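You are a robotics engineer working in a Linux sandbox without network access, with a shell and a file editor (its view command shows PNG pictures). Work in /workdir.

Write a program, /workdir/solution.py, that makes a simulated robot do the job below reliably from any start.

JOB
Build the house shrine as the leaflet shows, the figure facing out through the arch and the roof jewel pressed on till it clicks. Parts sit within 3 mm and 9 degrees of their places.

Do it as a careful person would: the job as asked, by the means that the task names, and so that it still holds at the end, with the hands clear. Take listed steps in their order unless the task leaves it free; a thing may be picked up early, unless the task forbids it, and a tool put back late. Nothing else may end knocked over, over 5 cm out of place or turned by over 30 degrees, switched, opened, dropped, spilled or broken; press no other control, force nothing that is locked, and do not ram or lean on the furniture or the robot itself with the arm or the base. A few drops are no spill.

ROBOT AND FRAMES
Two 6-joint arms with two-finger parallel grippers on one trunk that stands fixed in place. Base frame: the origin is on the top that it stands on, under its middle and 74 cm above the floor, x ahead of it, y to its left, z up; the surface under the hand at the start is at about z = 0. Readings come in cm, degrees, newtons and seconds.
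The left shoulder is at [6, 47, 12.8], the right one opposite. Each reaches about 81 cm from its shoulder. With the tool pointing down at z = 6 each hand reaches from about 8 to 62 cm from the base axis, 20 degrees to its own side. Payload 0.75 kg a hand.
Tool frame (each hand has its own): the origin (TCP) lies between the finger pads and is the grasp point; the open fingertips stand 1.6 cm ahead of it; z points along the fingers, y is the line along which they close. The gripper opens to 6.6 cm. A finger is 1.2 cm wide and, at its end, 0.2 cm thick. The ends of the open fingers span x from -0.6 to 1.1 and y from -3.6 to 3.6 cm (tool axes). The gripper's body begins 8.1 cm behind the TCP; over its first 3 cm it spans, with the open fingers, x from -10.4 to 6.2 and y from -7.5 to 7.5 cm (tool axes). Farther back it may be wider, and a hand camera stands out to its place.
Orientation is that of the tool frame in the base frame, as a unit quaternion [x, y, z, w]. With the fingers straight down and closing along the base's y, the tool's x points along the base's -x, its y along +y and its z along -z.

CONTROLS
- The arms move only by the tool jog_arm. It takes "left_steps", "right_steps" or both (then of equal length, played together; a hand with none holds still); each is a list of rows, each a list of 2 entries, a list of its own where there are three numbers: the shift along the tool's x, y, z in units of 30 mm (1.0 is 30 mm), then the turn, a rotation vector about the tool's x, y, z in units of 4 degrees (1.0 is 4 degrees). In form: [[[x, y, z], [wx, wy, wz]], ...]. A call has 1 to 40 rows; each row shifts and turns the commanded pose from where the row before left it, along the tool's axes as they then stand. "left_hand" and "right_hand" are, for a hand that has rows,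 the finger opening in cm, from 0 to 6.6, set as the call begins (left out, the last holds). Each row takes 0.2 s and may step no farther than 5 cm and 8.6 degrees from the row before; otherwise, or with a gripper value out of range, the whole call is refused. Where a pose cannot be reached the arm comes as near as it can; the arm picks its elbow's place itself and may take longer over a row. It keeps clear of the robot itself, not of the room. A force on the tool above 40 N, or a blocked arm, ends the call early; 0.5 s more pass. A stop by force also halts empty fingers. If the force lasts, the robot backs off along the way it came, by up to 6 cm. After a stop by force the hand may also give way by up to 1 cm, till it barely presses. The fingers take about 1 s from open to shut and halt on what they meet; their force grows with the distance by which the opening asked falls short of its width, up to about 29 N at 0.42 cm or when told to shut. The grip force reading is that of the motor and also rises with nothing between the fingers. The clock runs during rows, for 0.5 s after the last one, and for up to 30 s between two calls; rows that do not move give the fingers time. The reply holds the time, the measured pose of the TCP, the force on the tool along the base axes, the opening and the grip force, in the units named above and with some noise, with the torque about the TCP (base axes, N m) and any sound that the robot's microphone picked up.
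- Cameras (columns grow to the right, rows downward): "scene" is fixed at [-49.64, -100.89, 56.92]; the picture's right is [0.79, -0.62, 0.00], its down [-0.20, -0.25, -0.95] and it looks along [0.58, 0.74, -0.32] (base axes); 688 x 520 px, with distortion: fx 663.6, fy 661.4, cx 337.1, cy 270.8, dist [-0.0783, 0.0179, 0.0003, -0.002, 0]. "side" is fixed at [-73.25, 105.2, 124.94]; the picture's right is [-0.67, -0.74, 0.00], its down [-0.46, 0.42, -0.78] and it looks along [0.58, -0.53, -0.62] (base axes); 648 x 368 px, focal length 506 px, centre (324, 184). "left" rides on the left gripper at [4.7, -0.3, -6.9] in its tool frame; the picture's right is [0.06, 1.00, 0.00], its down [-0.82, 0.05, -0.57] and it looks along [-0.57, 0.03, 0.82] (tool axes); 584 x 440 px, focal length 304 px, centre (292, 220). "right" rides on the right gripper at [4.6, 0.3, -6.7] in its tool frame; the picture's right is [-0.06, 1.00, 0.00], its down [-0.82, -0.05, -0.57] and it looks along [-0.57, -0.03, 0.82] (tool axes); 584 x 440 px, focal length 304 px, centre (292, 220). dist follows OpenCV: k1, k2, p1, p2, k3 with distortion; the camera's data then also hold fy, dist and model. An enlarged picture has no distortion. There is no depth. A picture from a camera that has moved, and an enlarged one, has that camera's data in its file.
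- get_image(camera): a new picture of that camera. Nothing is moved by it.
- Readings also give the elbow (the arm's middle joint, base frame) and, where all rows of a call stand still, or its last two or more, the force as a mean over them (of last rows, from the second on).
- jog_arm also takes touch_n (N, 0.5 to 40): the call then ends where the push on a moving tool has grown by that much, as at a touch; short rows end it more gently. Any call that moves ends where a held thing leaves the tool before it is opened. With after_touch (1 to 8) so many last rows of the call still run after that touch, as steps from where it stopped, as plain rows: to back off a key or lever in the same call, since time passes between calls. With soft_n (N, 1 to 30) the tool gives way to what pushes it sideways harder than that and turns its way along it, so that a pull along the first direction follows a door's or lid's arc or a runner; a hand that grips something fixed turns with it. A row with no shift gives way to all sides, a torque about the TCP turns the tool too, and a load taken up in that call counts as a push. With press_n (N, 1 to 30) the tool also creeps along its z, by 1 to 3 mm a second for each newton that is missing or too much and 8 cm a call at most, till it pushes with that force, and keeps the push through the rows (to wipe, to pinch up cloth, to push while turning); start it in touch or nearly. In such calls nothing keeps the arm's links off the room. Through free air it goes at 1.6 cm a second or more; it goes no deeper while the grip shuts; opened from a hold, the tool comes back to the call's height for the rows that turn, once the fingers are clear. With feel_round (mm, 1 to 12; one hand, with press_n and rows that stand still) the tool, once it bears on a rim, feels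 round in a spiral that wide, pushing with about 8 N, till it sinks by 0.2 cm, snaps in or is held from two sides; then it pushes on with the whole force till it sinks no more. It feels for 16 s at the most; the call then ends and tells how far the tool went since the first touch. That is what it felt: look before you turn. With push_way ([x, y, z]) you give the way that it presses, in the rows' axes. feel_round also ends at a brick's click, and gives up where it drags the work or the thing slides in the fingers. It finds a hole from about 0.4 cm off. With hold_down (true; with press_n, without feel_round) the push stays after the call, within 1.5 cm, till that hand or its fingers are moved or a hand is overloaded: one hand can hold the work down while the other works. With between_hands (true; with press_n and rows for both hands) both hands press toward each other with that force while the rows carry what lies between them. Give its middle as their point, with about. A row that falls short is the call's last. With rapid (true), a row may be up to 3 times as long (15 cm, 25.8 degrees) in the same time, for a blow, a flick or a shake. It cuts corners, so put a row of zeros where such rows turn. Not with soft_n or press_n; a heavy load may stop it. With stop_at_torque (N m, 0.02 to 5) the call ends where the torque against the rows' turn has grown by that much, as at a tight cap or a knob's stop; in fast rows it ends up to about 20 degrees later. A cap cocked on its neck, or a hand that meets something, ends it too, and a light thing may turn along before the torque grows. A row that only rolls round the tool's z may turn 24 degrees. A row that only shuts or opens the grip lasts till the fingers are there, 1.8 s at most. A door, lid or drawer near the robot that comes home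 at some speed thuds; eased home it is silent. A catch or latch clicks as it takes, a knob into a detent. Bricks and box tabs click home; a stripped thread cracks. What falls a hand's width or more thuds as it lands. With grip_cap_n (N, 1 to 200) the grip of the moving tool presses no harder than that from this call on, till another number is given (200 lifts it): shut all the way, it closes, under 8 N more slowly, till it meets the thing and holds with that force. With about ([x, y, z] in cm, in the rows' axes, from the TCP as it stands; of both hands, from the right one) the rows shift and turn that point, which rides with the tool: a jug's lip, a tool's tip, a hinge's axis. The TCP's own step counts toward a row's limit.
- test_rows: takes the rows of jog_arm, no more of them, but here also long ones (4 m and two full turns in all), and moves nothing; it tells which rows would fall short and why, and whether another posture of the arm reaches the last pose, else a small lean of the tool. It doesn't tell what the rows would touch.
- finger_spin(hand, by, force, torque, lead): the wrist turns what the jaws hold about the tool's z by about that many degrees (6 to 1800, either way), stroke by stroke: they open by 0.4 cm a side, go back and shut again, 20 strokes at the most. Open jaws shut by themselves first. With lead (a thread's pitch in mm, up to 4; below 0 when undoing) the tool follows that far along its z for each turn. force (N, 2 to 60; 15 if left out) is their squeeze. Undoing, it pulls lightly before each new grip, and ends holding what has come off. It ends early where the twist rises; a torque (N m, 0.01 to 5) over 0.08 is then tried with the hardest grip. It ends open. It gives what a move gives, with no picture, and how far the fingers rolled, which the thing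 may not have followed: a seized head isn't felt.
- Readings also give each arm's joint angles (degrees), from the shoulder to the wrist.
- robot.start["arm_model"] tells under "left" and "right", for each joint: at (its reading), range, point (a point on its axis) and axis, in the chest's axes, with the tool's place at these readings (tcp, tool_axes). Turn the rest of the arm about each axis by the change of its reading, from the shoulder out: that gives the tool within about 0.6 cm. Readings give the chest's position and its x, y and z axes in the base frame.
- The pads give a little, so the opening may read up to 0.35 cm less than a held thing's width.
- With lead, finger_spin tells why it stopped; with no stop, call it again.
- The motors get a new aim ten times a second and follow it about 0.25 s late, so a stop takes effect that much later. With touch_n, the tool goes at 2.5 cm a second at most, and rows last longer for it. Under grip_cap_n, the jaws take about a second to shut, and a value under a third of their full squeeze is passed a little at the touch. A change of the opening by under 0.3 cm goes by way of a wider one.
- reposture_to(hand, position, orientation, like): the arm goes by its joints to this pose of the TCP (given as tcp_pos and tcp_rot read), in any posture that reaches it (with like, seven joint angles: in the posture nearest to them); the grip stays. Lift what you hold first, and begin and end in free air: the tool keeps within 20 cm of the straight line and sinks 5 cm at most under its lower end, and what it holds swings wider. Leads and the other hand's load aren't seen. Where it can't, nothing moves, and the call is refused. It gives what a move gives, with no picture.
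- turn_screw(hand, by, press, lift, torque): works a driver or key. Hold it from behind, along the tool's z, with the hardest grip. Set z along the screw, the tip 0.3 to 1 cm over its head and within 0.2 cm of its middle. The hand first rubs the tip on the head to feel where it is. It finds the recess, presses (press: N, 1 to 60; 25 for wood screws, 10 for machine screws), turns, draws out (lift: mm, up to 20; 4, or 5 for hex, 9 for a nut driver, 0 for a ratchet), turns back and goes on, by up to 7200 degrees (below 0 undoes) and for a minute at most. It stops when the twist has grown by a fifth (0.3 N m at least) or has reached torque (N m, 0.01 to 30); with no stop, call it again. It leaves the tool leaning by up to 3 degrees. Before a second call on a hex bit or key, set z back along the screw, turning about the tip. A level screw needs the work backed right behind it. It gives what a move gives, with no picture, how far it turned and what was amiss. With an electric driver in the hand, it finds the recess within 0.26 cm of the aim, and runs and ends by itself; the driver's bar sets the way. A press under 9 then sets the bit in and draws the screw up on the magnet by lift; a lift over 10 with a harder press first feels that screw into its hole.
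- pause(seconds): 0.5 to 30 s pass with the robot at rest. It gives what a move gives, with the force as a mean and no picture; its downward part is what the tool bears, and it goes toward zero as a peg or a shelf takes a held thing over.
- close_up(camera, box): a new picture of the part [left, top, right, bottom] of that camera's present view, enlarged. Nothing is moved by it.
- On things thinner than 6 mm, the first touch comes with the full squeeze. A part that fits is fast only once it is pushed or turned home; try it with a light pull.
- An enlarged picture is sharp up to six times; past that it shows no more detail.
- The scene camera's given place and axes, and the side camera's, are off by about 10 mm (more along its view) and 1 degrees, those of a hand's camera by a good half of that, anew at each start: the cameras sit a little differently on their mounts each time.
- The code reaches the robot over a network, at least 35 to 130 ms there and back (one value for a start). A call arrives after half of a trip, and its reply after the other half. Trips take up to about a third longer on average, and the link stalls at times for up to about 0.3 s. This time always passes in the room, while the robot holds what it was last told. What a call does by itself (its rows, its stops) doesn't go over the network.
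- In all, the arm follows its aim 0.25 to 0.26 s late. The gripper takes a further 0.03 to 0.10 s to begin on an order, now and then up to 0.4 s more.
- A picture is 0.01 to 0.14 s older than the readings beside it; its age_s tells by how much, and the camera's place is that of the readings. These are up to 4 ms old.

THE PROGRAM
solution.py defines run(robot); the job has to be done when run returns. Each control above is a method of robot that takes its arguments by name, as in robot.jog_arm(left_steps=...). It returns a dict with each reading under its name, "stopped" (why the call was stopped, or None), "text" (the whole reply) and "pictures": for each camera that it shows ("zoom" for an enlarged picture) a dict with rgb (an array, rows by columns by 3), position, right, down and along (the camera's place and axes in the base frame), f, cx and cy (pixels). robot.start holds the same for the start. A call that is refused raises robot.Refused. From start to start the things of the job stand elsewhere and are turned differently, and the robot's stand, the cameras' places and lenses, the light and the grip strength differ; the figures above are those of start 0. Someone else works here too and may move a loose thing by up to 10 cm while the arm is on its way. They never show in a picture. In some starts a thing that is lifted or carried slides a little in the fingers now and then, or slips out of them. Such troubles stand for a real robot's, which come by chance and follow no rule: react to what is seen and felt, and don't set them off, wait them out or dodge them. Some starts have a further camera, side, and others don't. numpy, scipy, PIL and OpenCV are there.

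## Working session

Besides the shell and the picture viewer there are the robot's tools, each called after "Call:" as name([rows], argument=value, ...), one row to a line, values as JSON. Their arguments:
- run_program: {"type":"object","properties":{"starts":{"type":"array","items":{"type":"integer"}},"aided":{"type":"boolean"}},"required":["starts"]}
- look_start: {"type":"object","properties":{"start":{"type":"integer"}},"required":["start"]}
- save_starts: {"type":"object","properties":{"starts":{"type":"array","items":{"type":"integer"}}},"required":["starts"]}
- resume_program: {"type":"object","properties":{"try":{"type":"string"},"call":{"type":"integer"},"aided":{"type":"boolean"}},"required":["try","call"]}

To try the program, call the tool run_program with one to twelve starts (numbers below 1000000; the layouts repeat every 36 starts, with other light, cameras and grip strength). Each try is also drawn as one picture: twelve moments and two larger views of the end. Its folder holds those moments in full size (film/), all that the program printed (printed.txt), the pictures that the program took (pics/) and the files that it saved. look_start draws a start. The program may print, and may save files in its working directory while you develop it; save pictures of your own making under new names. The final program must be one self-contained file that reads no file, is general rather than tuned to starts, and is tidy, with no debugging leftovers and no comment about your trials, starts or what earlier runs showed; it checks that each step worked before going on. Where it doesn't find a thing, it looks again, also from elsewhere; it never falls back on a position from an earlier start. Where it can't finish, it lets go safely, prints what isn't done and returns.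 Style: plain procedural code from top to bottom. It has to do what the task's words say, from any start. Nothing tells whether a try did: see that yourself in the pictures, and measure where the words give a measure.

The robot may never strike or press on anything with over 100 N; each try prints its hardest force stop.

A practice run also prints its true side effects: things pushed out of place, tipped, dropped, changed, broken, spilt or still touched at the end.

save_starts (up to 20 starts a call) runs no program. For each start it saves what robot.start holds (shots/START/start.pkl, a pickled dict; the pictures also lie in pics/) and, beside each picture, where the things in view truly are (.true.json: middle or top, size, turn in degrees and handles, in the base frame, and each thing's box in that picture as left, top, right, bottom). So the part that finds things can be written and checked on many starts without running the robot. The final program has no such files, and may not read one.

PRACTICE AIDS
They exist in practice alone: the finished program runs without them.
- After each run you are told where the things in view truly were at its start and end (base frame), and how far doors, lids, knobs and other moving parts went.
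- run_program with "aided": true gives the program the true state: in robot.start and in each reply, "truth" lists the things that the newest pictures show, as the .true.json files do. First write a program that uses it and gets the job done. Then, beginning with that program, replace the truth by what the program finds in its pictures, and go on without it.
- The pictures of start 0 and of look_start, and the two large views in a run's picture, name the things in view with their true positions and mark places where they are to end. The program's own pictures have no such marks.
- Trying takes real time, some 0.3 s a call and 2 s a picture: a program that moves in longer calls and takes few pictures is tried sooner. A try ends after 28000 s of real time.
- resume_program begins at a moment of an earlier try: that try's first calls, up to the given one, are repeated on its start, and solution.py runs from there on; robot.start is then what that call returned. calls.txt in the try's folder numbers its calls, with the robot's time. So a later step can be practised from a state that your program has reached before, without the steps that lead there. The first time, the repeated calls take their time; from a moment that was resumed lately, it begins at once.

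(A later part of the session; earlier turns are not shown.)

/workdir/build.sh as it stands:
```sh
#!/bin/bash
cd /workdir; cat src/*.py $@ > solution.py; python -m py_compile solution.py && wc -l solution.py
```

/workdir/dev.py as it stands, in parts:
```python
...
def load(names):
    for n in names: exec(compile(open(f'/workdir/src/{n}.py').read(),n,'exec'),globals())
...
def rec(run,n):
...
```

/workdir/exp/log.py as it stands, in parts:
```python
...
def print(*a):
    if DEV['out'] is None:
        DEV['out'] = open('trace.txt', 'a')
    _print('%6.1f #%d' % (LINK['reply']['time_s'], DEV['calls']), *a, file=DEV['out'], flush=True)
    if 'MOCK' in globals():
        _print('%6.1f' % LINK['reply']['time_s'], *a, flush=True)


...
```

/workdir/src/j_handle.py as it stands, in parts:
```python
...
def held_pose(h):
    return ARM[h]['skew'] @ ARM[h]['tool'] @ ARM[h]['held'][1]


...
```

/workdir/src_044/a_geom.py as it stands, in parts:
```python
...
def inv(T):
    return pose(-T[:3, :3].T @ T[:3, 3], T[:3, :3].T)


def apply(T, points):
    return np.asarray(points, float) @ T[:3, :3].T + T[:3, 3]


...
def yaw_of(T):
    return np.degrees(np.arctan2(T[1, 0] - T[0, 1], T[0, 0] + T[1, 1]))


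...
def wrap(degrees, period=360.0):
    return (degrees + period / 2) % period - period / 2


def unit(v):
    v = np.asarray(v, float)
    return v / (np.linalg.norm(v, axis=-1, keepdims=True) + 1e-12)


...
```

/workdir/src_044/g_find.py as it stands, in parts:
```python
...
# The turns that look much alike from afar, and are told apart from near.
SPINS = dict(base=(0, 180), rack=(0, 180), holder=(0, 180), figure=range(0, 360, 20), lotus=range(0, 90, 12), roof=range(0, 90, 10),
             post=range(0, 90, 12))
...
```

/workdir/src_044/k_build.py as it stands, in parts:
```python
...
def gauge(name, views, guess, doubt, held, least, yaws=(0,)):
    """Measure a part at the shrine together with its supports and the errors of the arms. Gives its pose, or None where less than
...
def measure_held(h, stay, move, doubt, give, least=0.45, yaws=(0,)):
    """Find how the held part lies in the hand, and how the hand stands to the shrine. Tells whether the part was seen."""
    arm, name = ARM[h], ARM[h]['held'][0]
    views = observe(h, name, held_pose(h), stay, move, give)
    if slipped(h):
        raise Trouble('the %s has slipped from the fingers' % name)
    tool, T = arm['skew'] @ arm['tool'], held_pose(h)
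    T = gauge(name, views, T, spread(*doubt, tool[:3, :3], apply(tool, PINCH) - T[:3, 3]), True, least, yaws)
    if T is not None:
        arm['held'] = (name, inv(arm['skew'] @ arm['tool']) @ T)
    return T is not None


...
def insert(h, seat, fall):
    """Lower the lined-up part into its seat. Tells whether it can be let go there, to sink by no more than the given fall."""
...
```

```bash
cd /workdir; python - <<'EOF'
import re
p='src/g_find.py'; s=open(p).read()
assert s.count("figure=range(0, 360, 20)")==1
open(p,'w').write(s.replace("figure=range(0, 360, 20)","figure=range(0, 360, 12)"))
p='src/k_build.py'; s=open(p).read()
old='''    """Find how the held part lies in the hand, and how the hand stands to the shrine. Tells whether the part was seen."""
'''
new='''    """Find how the held part lies in the hand, and how the hand stands to the shrine. Tells whether the part was seen.
    The figure's turn is sought anew only where a picture shows its front, as its back looks alike at any turn."""
'''
assert s.count(old)==1; s=s.replace(old,new)
old='''    tool, T = arm['skew'] @ arm['tool'], held_pose(h)
    T = gauge('''
new='''    tool, T = arm['skew'] @ arm['tool'], held_pose(h)
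    if name == 'figure' and all(unit((view['T'] - T)[:3, 3] * (1, 1, 0)) @ T[:3, 1] > -0.5 for view in views):
        yaws = [0]
    T = gauge('''
assert s.count(old)==1; s=s.replace(old,new)
open(p,'w').write(s)
EOF
diff -r src_044 src
cat > /tmp/fh.py <<'EOF'
import sys,glob,os
sys.path.insert(0,'/workdir')
exec(open('/workdir/dev.py').read())
np.set_printoptions(precision=2,suppress=True,linewidth=200)
for d in sorted(glob.glob('/workdir/runs/03[489]_start*')+glob.glob('/workdir/runs/04[013]_start*')):
    run=os.path.basename(d)
    for f in sorted(glob.glob(d+'/rec/*_gauge_figure.pkl'))[:2]:
        R=rec(run,int(os.path.basename(f)[:3])); T=R['guess']; views=R['views']
        if R['T'] is None or not all(unit((view['T'] - T)[:3, 3] * (1, 1, 0)) @ T[:3, 1] > -0.5 for view in views): continue
        az=[int(wrap(np.degrees(np.arctan2(*(lambda e:(e[0],-e[1]))(apply(inv(T),v['T'][:3,3])))),360)) for v in views]
        P=gauge('figure',views,T,R['doubt'],R['held'],R['least'],[0])
        print(run,az,'old moved %.1f'%wrap(yaw_of(R['T'])-yaw_of(T),360),None if P is None else ('new moved %.1f'%wrap(yaw_of(P)-yaw_of(T),360),(P-R['T'])[:3,3]),flush=True)
EOF
OMP_NUM_THREADS=1 python /tmp/fh.py; python - <<'EOF'
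import glob,collections
c=collections.Counter(int(d.split('start')[1])%36 for d in glob.glob('/workdir/runs/0[34]*_start*') if int(d.split('/')[-1][:3]) in (34,38,39,40,41,43,44))
print(sorted((c[k],k) for k in range(36)))
EOF
```

```text
diff -r src_044/g_find.py src/g_find.py
13c13
< SPINS = dict(base=(0, 180), rack=(0, 180), holder=(0, 180), figure=range(0, 360, 20), lotus=range(0, 90, 12), roof=range(0, 90, 10),
---
> SPINS = dict(base=(0, 180), rack=(0, 180), holder=(0, 180), figure=range(0, 360, 12), lotus=range(0, 90, 12), roof=range(0, 90, 10),
diff -r src_044/k_build.py src/k_build.py
135c135,136
<     """Find how the held part lies in the hand, and how the hand stands to the shrine. Tells whether the part was seen."""
---
>     """Find how the held part lies in the hand, and how the hand stands to the shrine. Tells whether the part was seen.
>     The figure's turn is sought anew only where a picture shows its front, as its back looks alike at any turn."""
140a142,143
>     if name == 'figure' and all(unit((view['T'] - T)[:3, 3] * (1, 1, 0)) @ T[:3, 1] > -0.5 for view in views):
>         yaws = [0]
038_start5057 [-136, 178] old moved 2.6 ('new moved -0.0', array([-0.01,  0.01,  0.01]))
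038_start5057 [-134, 110, 174] old moved -0.8 ('new moved -0.1', array([-0., -0.,  0.]))
039_start6034 [99, 176] old moved -0.7 ('new moved -0.1', array([0.01, 0.  , 0.  ]))
039_start6034 [95, 102, 176] old moved -0.4 ('new moved 0.0', array([0.  , 0.01, 0.01]))
040_start6040 [129, -177] old moved -0.3 ('new moved -0.2', array([ 0.,  0., -0.]))
040_start6040 [126, -128, -176] old moved -3.1 ('new moved -0.1', array([-0.01, -0.03,  0.01]))
040_start6046 [-119, 170] old moved 1.3 ('new moved -0.1', array([ 0.  , -0.01, -0.01]))
[(1, 1), (1, 3), (1, 5), (1, 6), (1, 8), (1, 10), (1, 12), (1, 14), (1, 16), (1, 18), (1, 22), (1, 24), (1, 25), (1, 27), (1, 28), (1, 31), (1, 32), (1, 35), (2, 0), (2, 2), (2, 4), (2, 7), (2, 9), (2, 11), (2, 13), (2, 15), (2, 17), (2, 19), (2, 21), (2, 23), (2, 26), (2, 30), (2, 33), (2, 34), (3, 20), (3, 29)]
```

```bash
cd /workdir; ./build.sh && cp solution.py solution_045.py && rm -rf src_045 && cp -r src src_045 && md5sum solution.py && awk 'length>150' solution.py | wc -l; df -h /workdir | tail -1; free -m | head -2
```

```text
2369 solution.py
3f45394e9006b650b23890acffefe1b7  solution.py
2
/dev/vda        252G  9.6G   72G  12% /
               total        used        free      shared  buff/cache   available
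Mem:            3984         406        3412          13         450        3578
```

Call:
run_program(starts=[11050,11044,11038,11033,11027,11017,11022,11030])

```text
start 11050: the program ran to its end; ended at 1653 s after 997 calls; force stops 0; side effects: none; picture: runs/045_start11050/film.png
truly, at the start (base frame, cm): shrine base middle [35.2, 0.3, 1.7], turned -93.0 degrees; lotus seat middle [50.3, -8.9, 1.3], turned -15.0 degrees; robed figure middle [17.4, -21.0, 3.7], turned 56.0 degrees; leaf halo middle [39.2, -44.0, 6.6], turned 3.0 degrees; lattice panel middle [38.2, -26.3, 6.5], turned 3.0 degrees; arch panel middle [38.4, -30.7, 6.5], turned 3.0 degrees; lattice panel middle [38.7, -35.1, 6.5], turned 3.0 degrees; plain panel middle [38.9, -39.5, 6.5], turned 3.0 degrees; grooved post middle [27.3, 33.7, 8.0], turned -119.0 degrees; grooved post middle [24.8, 29.3, 8.0], turned -119.0 degrees; grooved post middle [22.4, 24.9, 8.0], turned -119.0 degrees; grooved post middle [20.0, 20.6, 8.0], turned -119.0 degrees; ceiling board middle [45.3, 18.4, 1.2], turned -79.0 degrees; shrine roof middle [44.4, 40.3, 3.0], turned 161.0 degrees; candlestick middle [57.8, -22.5, 3.2], turned 177.0 degrees; candlestick middle [27.3, -24.5, 3.2], turned 76.0 degrees
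truly, at the end (base frame, cm): shrine base middle [23.7, -4.9, 1.7], turned -70.0 degrees; lotus seat middle [26.2, -3.9, 3.7], turned -69.0 degrees; robed figure middle [26.2, -3.9, 7.8], turned -68.0 degrees; lattice panel middle [28.1, -8.0, 8.3], turned 21.0 degrees; arch panel middle [22.4, -5.5, 8.3], turned 110.0 degrees; lattice panel middle [25.0, 0.4, 8.3], turned 21.0 degrees; plain panel middle [30.7, -2.2, 8.3], turned 110.0 degrees; grooved post middle [23.9, -9.7, 8.4], turned -160.0 degrees; grooved post middle [20.7, -1.2, 8.4], turned 21.0 degrees; grooved post middle [32.3, -6.5, 8.4], turned 110.0 degrees; grooved post middle [29.1, 2.0, 8.4], turned 110.0 degrees; ceiling board middle [26.5, -3.8, 15.6], turned 20.0 degrees; shrine roof middle [26.5, -3.9, 18.4], turned -160.0 degrees; candlestick middle [15.5, -2.6, 5.0], turned 167.0 degrees; candlestick middle [18.9, -12.0, 5.0], turned 70.0 degrees; censer middle [17.3, -7.3, 3.2], turned -103.0 degrees
The shrine is built, and the jewel has clicked.

start 11044: the program ran to its end; ended at 1659 s after 1080 calls; force stops 0; side effects: none; picture: runs/045_start11044/film.png
truly, at the start (base frame, cm): shrine base middle [38.1, 0.9, 1.7], turned -12.0 degrees; lotus seat middle [27.2, -15.1, 1.3], turned 117.0 degrees; robed figure middle [19.8, 0.4, 3.7], turned -98.0 degrees; leaf halo middle [42.3, -40.5, 6.6], turned -10.0 degrees; lattice panel middle [45.2, -23.0, 6.5], turned -10.0 degrees; arch panel middle [44.5, -27.3, 6.5], turned -10.0 degrees; lattice panel middle [43.8, -31.7, 6.5], turned -10.0 degrees; plain panel middle [43.0, -36.0, 6.5], turned -10.0 degrees; grooved post middle [27.5, 36.2, 8.0], turned -120.0 degrees; grooved post middle [25.0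, 31.8, 8.0], turned -120.0 degrees; grooved post middle [22.5, 27.5, 8.0], turned -120.0 degrees; grooved post middle [20.1, 23.2, 8.0], turned -120.0 degrees; ceiling board middle [42.1, 23.2, 1.2], turned -50.0 degrees; shrine roof middle [48.2, 43.1, 3.0], turned 94.0 degrees; candlestick middle [19.9, -8.6, 3.2], turned -116.0 degrees; candlestick middle [52.7, -49.4, 3.2], turned -28.0 degrees
truly, at the end (base frame, cm): shrine base middle [20.8, -2.8, 1.7], turned 13.0 degrees; lotus seat middle [20.1, -0.1, 3.7], turned 103.0 degrees; robed figure middle [20.1, -0.1, 7.8], turned 14.0 degrees; leaf halo middle [19.5, 2.8, 7.0], turned -167.0 degrees; lattice panel middle [24.5, 1.2, 8.3], turned 103.0 degrees; arch panel middle [21.2, -4.3, 8.3], turned -167.0 degrees; lattice panel middle [15.7, -0.9, 8.3], turned -77.0 degrees; plain panel middle [19.2, 4.5, 8.3], turned 13.0 degrees; grooved post middle [25.5, -3.2, 8.4], turned -167.0 degrees; grooved post middle [16.7, -5.3, 8.4], turned 103.0 degrees; grooved post middle [23.5, 5.6, 8.4], turned -167.0 degrees; grooved post middle [14.7, 3.5, 8.4], turned -166.0 degrees; ceiling board middle [20.1, 0.1, 15.6], turned -77.0 degrees; shrine roof middle [20.1, 0.1, 18.4], turned 13.0 degrees; candlestick middle [17.4, -10.6, 5.0], turned -76.0 degrees; candlestick middle [27.2, -8.3, 5.0], turned 71.0 degrees
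The shrine is built, and the jewel has clicked.

start 11038: the program ran to its end; ended at 1744 s after 1088 calls; force stops 0; side effects: none; picture: runs/045_start11038/film.png
truly, at the start (base frame, cm): shrine base middle [39.1, -4.8, 1.7], turned 60.0 degrees; lotus seat middle [19.4, -20.2, 1.3], turned 17.0 degrees; robed figure middle [23.7, 5.9, 3.7], turned 84.0 degrees; leaf halo middle [40.9, -42.2, 6.6], turned 2.0 degrees; lattice panel middle [40.3, -24.5, 6.5], turned 2.0 degrees; arch panel middle [40.5, -28.9, 6.5], turned 2.0 degrees; lattice panel middle [40.6, -33.3, 6.5], turned 2.0 degrees; plain panel middle [40.8, -37.7, 6.5], turned 2.0 degrees; grooved post middle [17.3, 23.4, 8.0], turned -101.0 degrees; grooved post middle [16.3, 18.5, 8.0], turned -101.0 degrees; grooved post middle [15.4, 13.6, 8.0], turned -101.0 degrees; grooved post middle [14.4, 8.7, 8.0], turned -101.0 degrees; ceiling board middle [32.0, 17.5, 1.2], turned -69.0 degrees; shrine roof middle [48.2, 39.4, 3.0], turned 139.0 degrees; candlestick middle [49.0, -21.8, 3.2], turned -135.0 degrees; candlestick middle [21.0, -44.3, 3.2], turned 85.0 degrees
truly, at the end (base frame, cm): shrine base middle [27.2, -8.6, 1.7], turned 83.0 degrees; lotus seat middle [24.5, -8.2, 3.7], turned -98.0 degrees; robed figure middle [24.5, -8.2, 7.8], turned 82.0 degrees; leaf halo middle [21.6, -7.9, 7.0], turned 83.0 degrees; lattice panel middle [24.9, -3.8, 8.3], turned -7.0 degrees; arch panel middle [28.8, -8.8, 8.3], turned 83.0 degrees; lattice panel middle [23.8, -12.7, 8.3], turned -8.0 degrees; plain panel middle [19.8, -7.6, 8.3], turned 82.0 degrees; grooved post middle [29.3, -4.3, 8.4], turned 83.0 degrees; grooved post middle [28.2, -13.3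, 8.4], turned -7.0 degrees; grooved post middle [20.4, -3.2, 8.4], turned -97.0 degrees; grooved post middle [19.3, -12.1, 8.4], turned -96.0 degrees; ceiling board middle [24.4, -8.2, 15.6], turned -7.0 degrees; shrine roof middle [24.4, -8.2, 18.4], turned 173.0 degrees; candlestick middle [33.4, -14.3, 5.0], turned 7.0 degrees; candlestick middle [34.7, -4.5, 5.0], turned 33.0 degrees
The shrine is built, and the jewel has clicked.

start 11033: the program ran to its end; ended at 1680 s after 1004 calls; force stops 0; side effects: none; picture: runs/045_start11033/film.png
truly, at the start (base frame, cm): shrine base middle [31.3, 0.4, 1.7], turned -4.0 degrees; lotus seat middle [10.4, -15.5, 1.3], turned -68.0 degrees; robed figure middle [22.1, -31.9, 3.7], turned -152.0 degrees; leaf halo middle [33.3, -39.5, 6.6], turned -1.0 degrees; lattice panel middle [33.7, -21.8, 6.5], turned -1.0 degrees; arch panel middle [33.6, -26.2, 6.5], turned -1.0 degrees; lattice panel middle [33.5, -30.6, 6.5], turned -1.0 degrees; plain panel middle [33.4, -35.0, 6.5], turned -1.0 degrees; grooved post middle [21.5, 31.7, 8.0], turned -84.0 degrees; grooved post middle [22.1, 26.7, 8.0], turned -84.0 degrees; grooved post middle [22.6, 21.7, 8.0], turned -84.0 degrees; grooved post middle [23.1, 16.7, 8.0], turned -84.0 degrees; ceiling board middle [34.6, 25.0, 1.2], turned 4.0 degrees; shrine roof middle [30.4, 44.8, 3.0], turned -6.0 degrees; candlestick middle [47.4, -17.7, 3.2], turned 38.0 degrees; candlestick middle [41.9, -24.6, 3.2], turned -59.0 degrees
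truly, at the end (base frame, cm): shrine base middle [30.1, -3.1, 1.7], turned 17.0 degrees; lotus seat middle [29.3, -0.5, 3.7], turned -163.0 degrees; robed figure middle [29.3, -0.4, 7.8], turned 17.0 degrees; leaf halo middle [28.4, 2.3, 7.0], turned 17.0 degrees; lattice panel middle [33.5, 1.1, 8.3], turned -73.0 degrees; arch panel middle [30.6, -4.5, 8.3], turned -163.0 degrees; lattice panel middle [24.9, -1.6, 8.3], turned 108.0 degrees; plain panel middle [27.8, 4.0, 8.3], turned 17.0 degrees; grooved post middle [23.5, 2.7, 8.4], turned 17.0 degrees; grooved post middle [32.1, 5.4, 8.4], turned 17.0 degrees; grooved post middle [26.2, -5.9, 8.4], turned -72.0 degrees; grooved post middle [34.8, -3.2, 8.4], turned -73.0 degrees; ceiling board middle [29.2, -0.3, 15.6], turned 107.0 degrees; shrine roof middle [29.2, -0.3, 18.4], turned -163.0 degrees; candlestick middle [27.3, -11.2, 5.0], turned 101.0 degrees; candlestick middle [36.9, -8.2, 5.0], turned 20.0 degrees
The shrine is built, and the jewel has clicked.

start 11027: the program ran to its end; ended at 1623 s after 1031 calls; force stops 0; side effects: none; picture: runs/045_start11027/film.png
truly, at the start (base frame, cm): shrine base middle [35.5, 3.0, 1.7], turned -89.0 degrees; lotus seat middle [38.0, -12.0, 1.3], turned 16.0 degrees; robed figure middle [32.1, -21.5, 3.7], turned 24.0 degrees; leaf halo middle [42.6, -41.8, 6.6], turned -27.0 degrees; lattice panel middle [50.7, -26.0, 6.5], turned -27.0 degrees; arch panel middle [48.7, -30.0, 6.5], turned -27.0 degrees; lattice panel middle [46.7, -33.9, 6.5], turned -27.0 degrees; plain panel middle [44.7, -37.8, 6.5], turned -27.0 degrees; grooved post middle [26.2, 31.4, 8.0], turned -108.0 degrees; grooved post middle [24.6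, 26.6, 8.0], turned -108.0 degrees; grooved post middle [23.0, 21.9, 8.0], turned -108.0 degrees; grooved post middle [21.5, 17.1, 8.0], turned -108.0 degrees; ceiling board middle [38.1, 19.9, 1.2], turned -84.0 degrees; shrine roof middle [49.6, 40.9, 3.0], turned -137.0 degrees; candlestick middle [22.0, -3.4, 3.2], turned -44.0 degrees; candlestick middle [29.4, -34.9, 3.2], turned 166.0 degrees
truly, at the end (base frame, cm): shrine base middle [23.4, -4.5, 1.7], turned -66.0 degrees; lotus seat middle [25.9, -3.4, 3.7], turned 115.0 degrees; robed figure middle [25.9, -3.3, 7.8], turned -65.0 degrees; leaf halo middle [28.6, -2.1, 7.0], turned 114.0 degrees; lattice panel middle [27.9, -7.3, 8.3], turned 25.0 degrees; arch panel middle [22.0, -5.1, 8.3], turned -65.0 degrees; lattice panel middle [24.2, 0.8, 8.3], turned -156.0 degrees; plain panel middle [30.2, -1.4, 8.3], turned -66.0 degrees; grooved post middle [23.9, -9.2, 8.4], turned -155.0 degrees; grooved post middle [20.2, -1.0, 8.4], turned -155.0 degrees; grooved post middle [32.1, -5.5, 8.4], turned 115.0 degrees; grooved post middle [28.4, 2.7, 8.4], turned -66.0 degrees; ceiling board middle [26.2, -3.3, 15.6], turned 115.0 degrees; shrine roof middle [26.2, -3.3, 18.4], turned 24.0 degrees; candlestick middle [15.0, -2.8, 5.0], turned -96.0 degrees; candlestick middle [19.2, -11.9, 5.0], turned 178.0 degrees
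The shrine is built, and the jewel has clicked.

start 11017: the program ran to its end; ended at 1653 s after 1020 calls; force stops 0; side effects: none; picture: runs/045_start11017/film.png
truly, at the start (base frame, cm): shrine base middle [20.9, 1.5, 1.7], turned -65.0 degrees; lotus seat middle [41.6, -3.7, 1.3], turned 179.0 degrees; robed figure middle [35.2, -31.9, 3.7], turned 47.0 degrees; leaf halo middle [43.7, -42.3, 6.6], turned 1.0 degrees; lattice panel middle [43.5, -24.6, 6.5], turned 1.0 degrees; arch panel middle [43.6, -29.0, 6.5], turned 1.0 degrees; lattice panel middle [43.6, -33.4, 6.5], turned 1.0 degrees; plain panel middle [43.7, -37.8, 6.5], turned 1.0 degrees; grooved post middle [25.4, 36.3, 8.0], turned -108.0 degrees; grooved post middle [23.9, 31.5, 8.0], turned -108.0 degrees; grooved post middle [22.3, 26.8, 8.0], turned -108.0 degrees; grooved post middle [20.8, 22.0, 8.0], turned -108.0 degrees; ceiling board middle [43.7, 16.1, 1.2], turned -95.0 degrees; shrine roof middle [49.6, 39.5, 3.0], turned 60.0 degrees; candlestick middle [43.0, -14.8, 3.2], turned -55.0 degrees; candlestick middle [32.0, -23.5, 3.2], turned -86.0 degrees
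truly, at the end (base frame, cm): shrine base middle [21.5, -4.3, 1.7], turned -77.0 degrees; lotus seat middle [24.2, -3.7, 3.7], turned 103.0 degrees; robed figure middle [24.2, -3.7, 7.8], turned -77.0 degrees; leaf halo middle [27.0, -3.0, 7.0], turned -77.0 degrees; lattice panel middle [25.5, -8.0, 8.3], turned 13.0 degrees; arch panel middle [20.0, -4.7, 8.3], turned 103.0 degrees; lattice panel middle [23.4, 0.7, 8.3], turned 14.0 degrees; plain panel middle [28.8, -2.6, 8.3], turned 103.0 degrees; grooved post middle [27.7, 1.8, 8.4], turned 104.0 degrees; grooved post middle [29.8, -7.0, 8.4], turned 103.0 degrees; grooved post middle [19.0, -0.3, 8.4], turned -167.0 degrees; grooved post middle [21.0, -9.1, 8.4], turned 13.0 degrees; ceiling board middle [24.4, -3.7, 15.6], turned -166.0 degrees; shrine roof middle [24.3, -3.8, 18.4], turned 14.0 degrees; candlestick middle [13.7, -1.0, 5.0], turned -87.0 degrees; candlestick middle [16.0, -10.8, 5.0], turned -101.0 degrees
The shrine is built, and the jewel has clicked.

start 11022: the program ran to its end; ended at 1866 s after 1117 calls; force stops 0; side effects: none; picture: runs/045_start11022/film.png
truly, at the start (base frame, cm): shrine base middle [34.5, -1.8, 1.7], turned -98.0 degrees; lotus seat middle [16.7, 1.3, 1.3], turned -63.0 degrees; robed figure middle [46.3, -16.4, 3.7], turned 71.0 degrees; leaf halo middle [33.3, -42.6, 6.6], turned 7.0 degrees; lattice panel middle [31.1, -24.9, 6.5], turned 7.0 degrees; arch panel middle [31.6, -29.3, 6.5], turned 7.0 degrees; lattice panel middle [32.2, -33.7, 6.5], turned 7.0 degrees; plain panel middle [32.7, -38.0, 6.5], turned 7.0 degrees; grooved post middle [28.5, 32.9, 8.0], turned -98.0 degrees; grooved post middle [27.8, 28.0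, 8.0], turned -98.0 degrees; grooved post middle [27.0, 23.0, 8.0], turned -98.0 degrees; grooved post middle [26.3, 18.1, 8.0], turned -98.0 degrees; ceiling board middle [44.4, 16.3, 1.2], turned -92.0 degrees; shrine roof middle [46.5, 37.8, 3.0], turned -72.0 degrees; candlestick middle [44.2, -40.8, 3.2], turned -153.0 degrees; candlestick middle [17.3, -13.4, 3.2], turned -91.0 degrees
truly, at the end (base frame, cm): shrine base middle [22.2, -3.2, 1.7], turned -87.0 degrees; lotus seat middle [24.9, -3.1, 3.7], turned 93.0 degrees; robed figure middle [25.0, -3.1, 7.8], turned -87.0 degrees; leaf halo middle [27.9, -2.9, 7.0], turned -87.0 degrees; lattice panel middle [25.4, -7.5, 8.3], turned 3.0 degrees; arch panel middle [20.7, -3.3, 8.3], turned 93.0 degrees; lattice panel middle [24.9, 1.4, 8.3], turned 3.0 degrees; plain panel middle [29.6, -2.8, 8.3], turned 93.0 degrees; grooved post middle [29.4, 1.7, 8.4], turned 93.0 degrees; grooved post middle [29.9, -7.3, 8.4], turned 93.0 degrees; grooved post middle [20.4, 1.2, 8.4], turned 2.0 degrees; grooved post middle [20.9, -7.8, 8.4], turned 94.0 degrees; ceiling board middle [25.1, -3.1, 15.6], turned 3.0 degrees; shrine roof middle [25.1, -3.1, 18.4], turned 93.0 degrees; candlestick middle [15.6, -8.6, 5.0], turned -150.0 degrees; candlestick middle [15.1, 1.4, 5.0], turned 167.0 degrees
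The shrine is built, and the jewel has clicked.

start 11030: the program ran to its end; ended at 1889 s after 1181 calls; force stops 0; side effects: none; picture: runs/045_start11030/film.png
truly, at the start (base frame, cm): shrine base middle [40.7, 0.3, 1.7], turned -88.0 degrees; lotus seat middle [18.5, -33.8, 1.3], turned 150.0 degrees; robed figure middle [14.8, 3.9, 3.7], turned -63.0 degrees; leaf halo middle [38.8, -35.6, 6.6], turned 3.0 degrees; lattice panel middle [38.0, -17.9, 6.5], turned 3.0 degrees; arch panel middle [38.2, -22.3, 6.5], turned 3.0 degrees; lattice panel middle [38.4, -26.7, 6.5], turned 3.0 degrees; plain panel middle [38.6, -31.1, 6.5], turned 3.0 degrees; grooved post middle [18.9, 30.8, 8.0], turned -60.0 degrees; grooved post middle [21.4, 26.5, 8.0], turned -60.0 degrees; grooved post middle [23.9, 22.2, 8.0], turned -60.0 degrees; grooved post middle [26.5, 17.9, 8.0], turned -60.0 degrees; ceiling board middle [43.0, 18.7, 1.2], turned -107.0 degrees; shrine roof middle [41.1, 38.2, 3.0], turned -96.0 degrees; candlestick middle [25.0, 1.4, 3.2], turned -32.0 degrees; candlestick middle [20.3, -4.9, 3.2], turned 170.0 degrees
truly, at the end (base frame, cm): shrine base middle [25.1, -4.9, 1.7], turned -65.0 degrees; lotus seat middle [27.5, -3.8, 3.7], turned 26.0 degrees; robed figure middle [27.5, -3.7, 7.8], turned -63.0 degrees; leaf halo middle [30.2, -2.5, 7.0], turned -64.0 degrees; lattice panel middle [29.7, -7.7, 8.3], turned -155.0 degrees; arch panel middle [23.7, -5.6, 8.3], turned -65.0 degrees; lattice panel middle [25.9, 0.4, 8.3], turned 25.0 degrees; plain panel middle [31.9, -1.8, 8.3], turned 115.0 degrees; grooved post middle [25.6, -9.6, 8.4], turned -65.0 degrees; grooved post middle [21.8, -1.5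, 8.4], turned -65.0 degrees; grooved post middle [33.8, -5.8, 8.4], turned -65.0 degrees; grooved post middle [30.0, 2.3, 8.4], turned -65.0 degrees; ceiling board middle [27.9, -3.7, 15.6], turned 115.0 degrees; shrine roof middle [27.9, -3.6, 18.4], turned 115.0 degrees; candlestick middle [16.7, -3.4, 5.0], turned 41.0 degrees; candlestick middle [20.9, -12.4, 5.0], turned 167.0 degrees
The shrine is built, and the jewel has clicked.
```

```bash
cd /workdir; cat runs/045_start*/printed.txt; ls runs/045_start11050/film | tail -5; python - <<'EOF'
import cv2,glob,numpy as np,os
ims=[]
for d in sorted(glob.glob('runs/045_start*')):
    ps=sorted([p for p in glob.glob(d+'/pics/*.png')],key=lambda p:int(os.path.basename(p).split('_')[0]))
    for p in ps[-2:]:
        im=cv2.resize(cv2.imread(p),(470,354)); cv2.putText(im,d[-5:]+' '+os.path.basename(p),(5,22),0,0.7,(0,255,0),2); ims.append(im)
cv2.imwrite('/tmp/a.png',np.vstack([np.hstack(ims[i:i+4]) for i in range(0,16,4)]))
EOF
```

```text
The shrine is built, and the jewel has clicked.
The shrine is built, and the jewel has clicked.
The shrine is built, and the jewel has clicked.
The shrine is built, and the jewel has clicked.
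The shrine is built, and the jewel has clicked.
The shrine is built, and the jewel has clicked.
The shrine is built, and the jewel has clicked.
The shrine is built, and the jewel has clicked.
07_774s.png
08_954s.png
09_1177s.png
10_1375s.png
11_1653s.png
```

View /tmp/a.png

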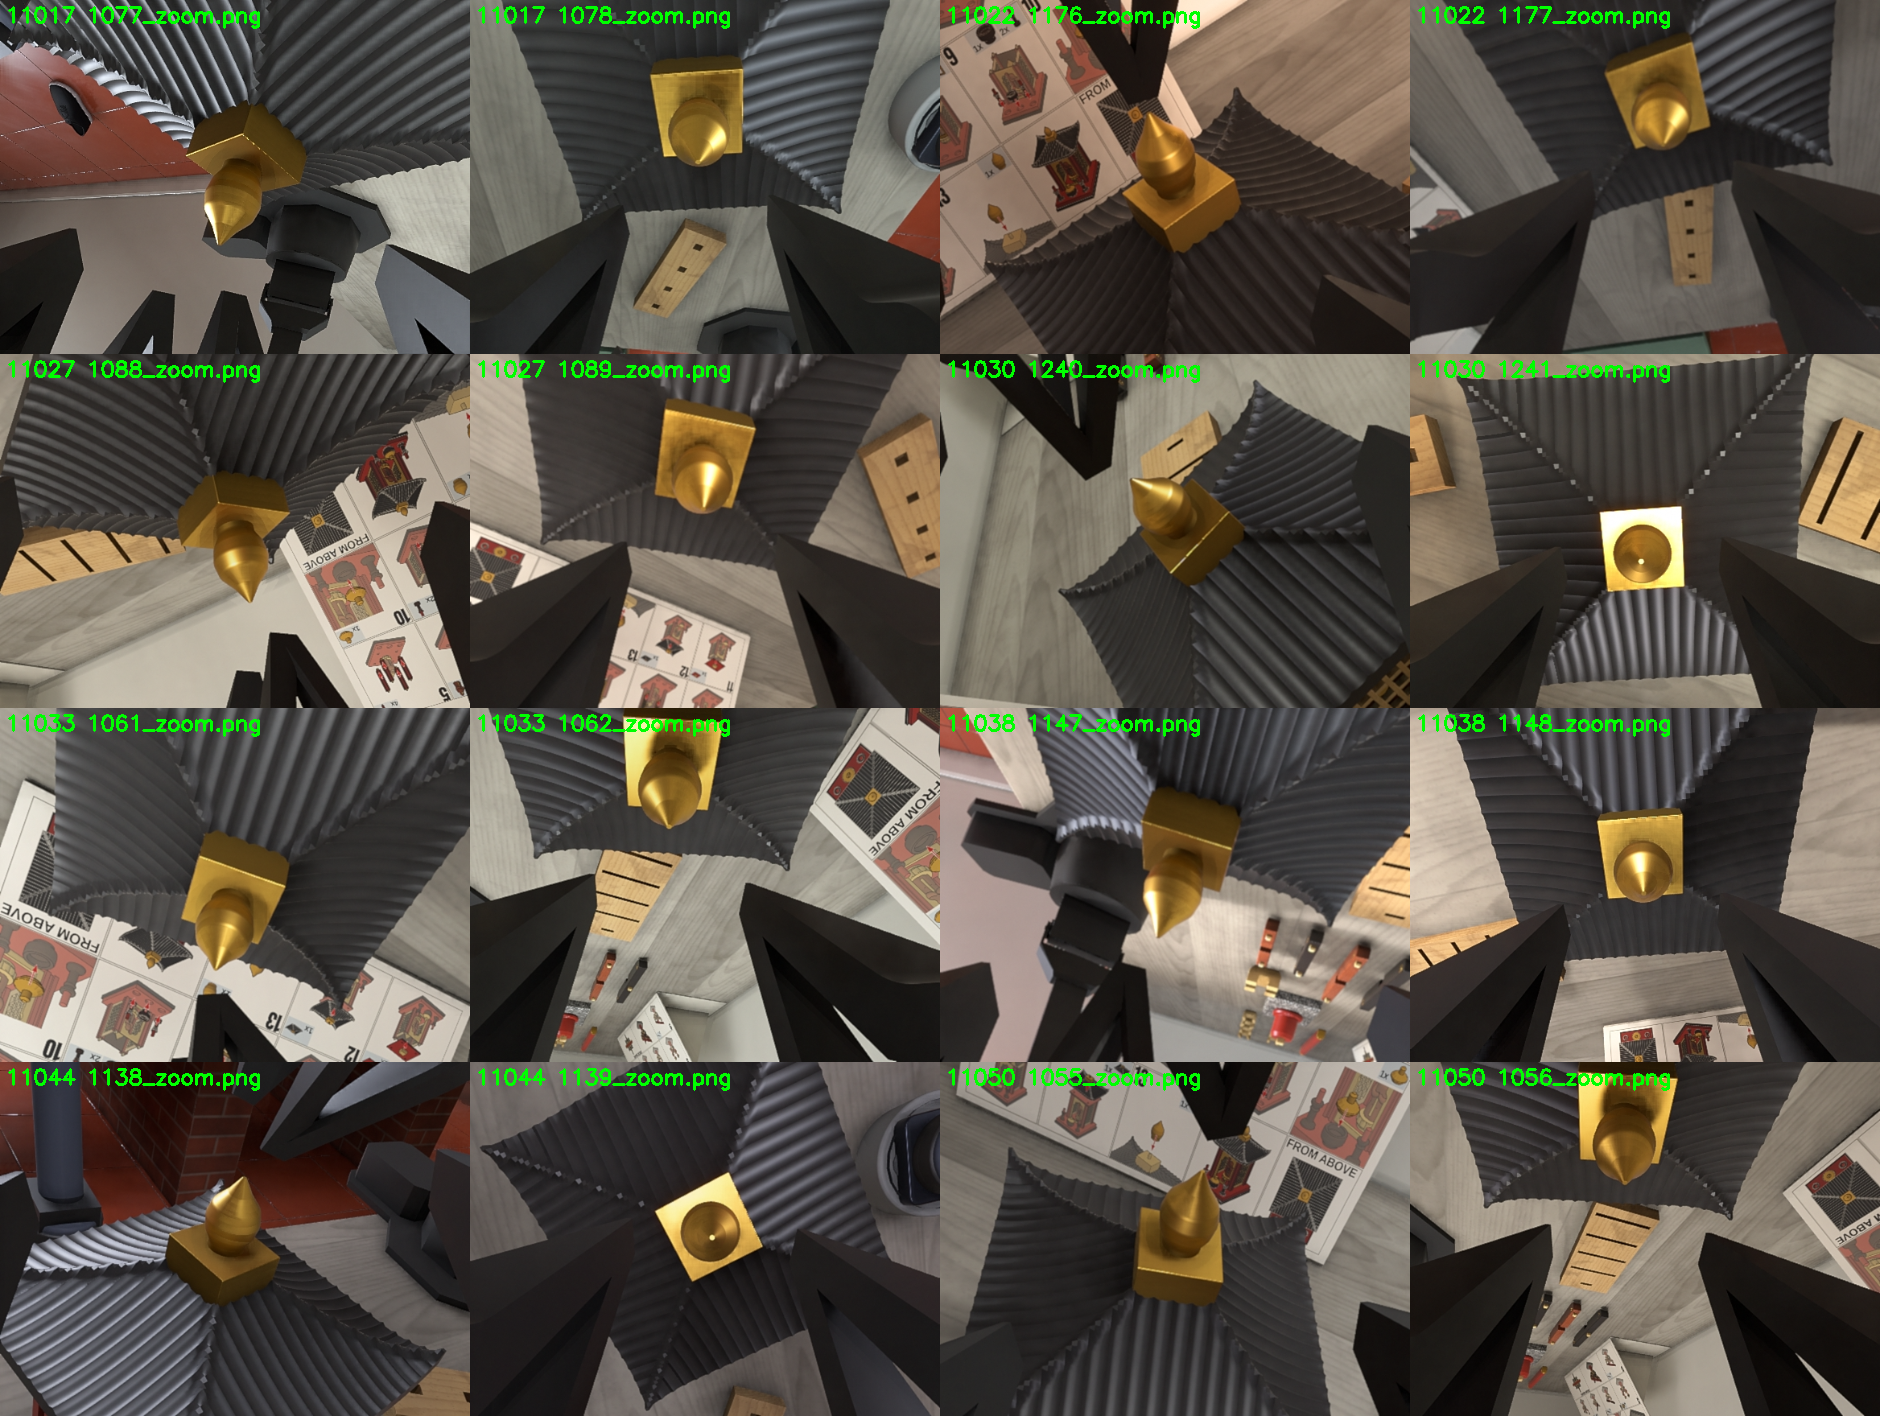

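View /workdir/runs/045_start11050/film.png

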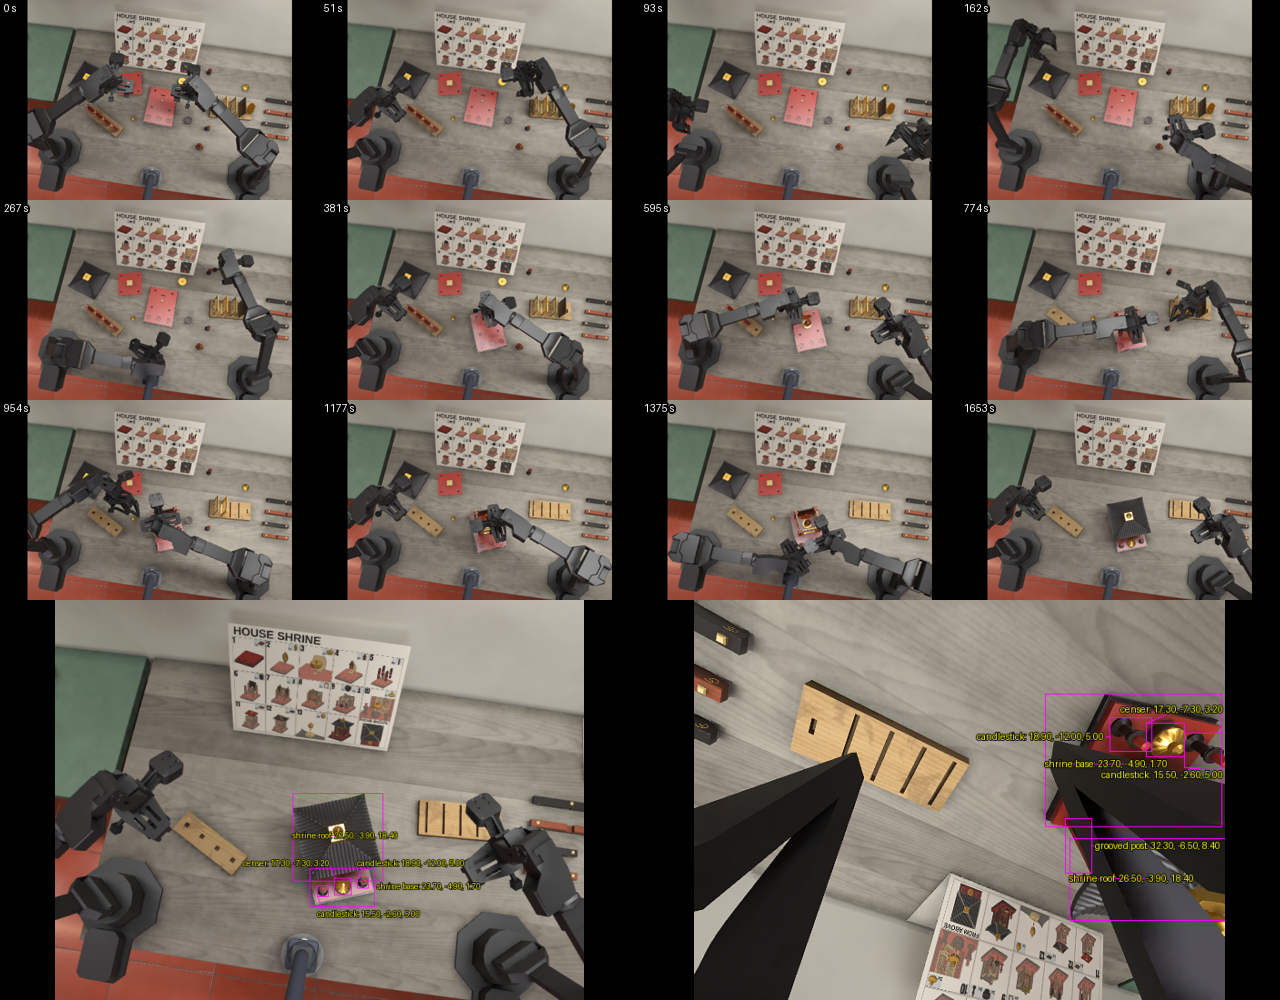

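```bash
cd /workdir; cat > /tmp/v.py <<'EOF'
import cv2,glob,numpy as np,os,json
END={11050:(23.7,-4.9,-70),11044:(20.8,-2.8,13),11038:(27.2,-8.6,83),11033:(30.1,-3.1,17),11027:(23.4,-4.5,-66),11017:(21.5,-4.3,-77),11022:(22.2,-3.2,-87),11030:(25.1,-4.9,-65)}
def world(s,p):
    x,y,a=END[s];a=np.radians(a);return np.array([x+np.cos(a)*p[0]-np.sin(a)*p[1],y+np.sin(a)*p[0]+np.cos(a)*p[1],p[2]])
def crops(s,p,half,n,lo,hi):
    d=f'runs/045_start{s}';ps=sorted(glob.glob(d+'/pics/*.png'),key=lambda q:int(os.path.basename(q).split('_')[0]))
    last=int(os.path.basename(ps[-1]).split('_')[0]);out=[];P=world(s,p)
    for q in ps[::-1]:
        k=int(os.path.basename(q).split('_')[0])
        if not lo*last<k<hi*last: continue
        c=json.load(open(q[:-3]+'json'));e=P-c['position'];z=e@c['along']
        if z<5: continue
        u,v,r=c['cx']+c['f']*(e@c['right'])/z,c['cy']+c['f']*(e@c['down'])/z,c['f']*half/z
        im=cv2.imread(q);h,w=im.shape[:2]
        if not(.3*r<u<w-.3*r and .3*r<v<h-.3*r): continue
        M=np.array([[115/r,0,115-u*115/r],[0,115/r,115-v*115/r]]);t=cv2.warpAffine(im,M,(230,230),flags=cv2.INTER_CUBIC)
        g=t[70:160,70:160].astype(int);score=np.mean((g[...,2]>g[...,0]+45)&(g[...,1]>g[...,0]+25))
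        cv2.putText(t,f'{s} #{k}/{last}',(3,15),0,.5,(0,255,0),1)
        if score>.12: out.append(t)
    out=out[:2*n:2]
    return out+[np.zeros((230,230,3),np.uint8)]*(n-len(out))
ims=[t for s in END for t in crops(s,(0,-6.9,4.8),5,4,.8,1.01)]+crops(11050,(0,5.7,10),7,8,.6,.9)
cv2.imwrite('/tmp/a.png',np.vstack([np.hstack(ims[i:i+8]) for i in range(0,40,8)]))
EOF
python /tmp/v.py; md5sum solution.py solution_045.py runs/045_start11050/solution.py; grep -nE "open\(|pickle|import os|imread|imwrite|truth" solution.py; head -12 solution.py
```

```text
3f45394e9006b650b23890acffefe1b7  solution.py
3f45394e9006b650b23890acffefe1b7  solution_045.py
3f45394e9006b650b23890acffefe1b7  runs/045_start11050/solution.py
"""Builds the house shrine with two arms, guided by the hands' cameras.

The arms are calibrated on the shrine's base, the parts are found on the table, and the base is drawn to where both arms reach it.
Then, in the leaflet's order, each part is grasped, measured over its seat by both cameras, lowered in, let go and checked.
A part that has been moved or has slipped from the fingers is searched for and taken up again.
"""
import re
from collections import namedtuple
from itertools import product

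import cv2
import numpy as np
```

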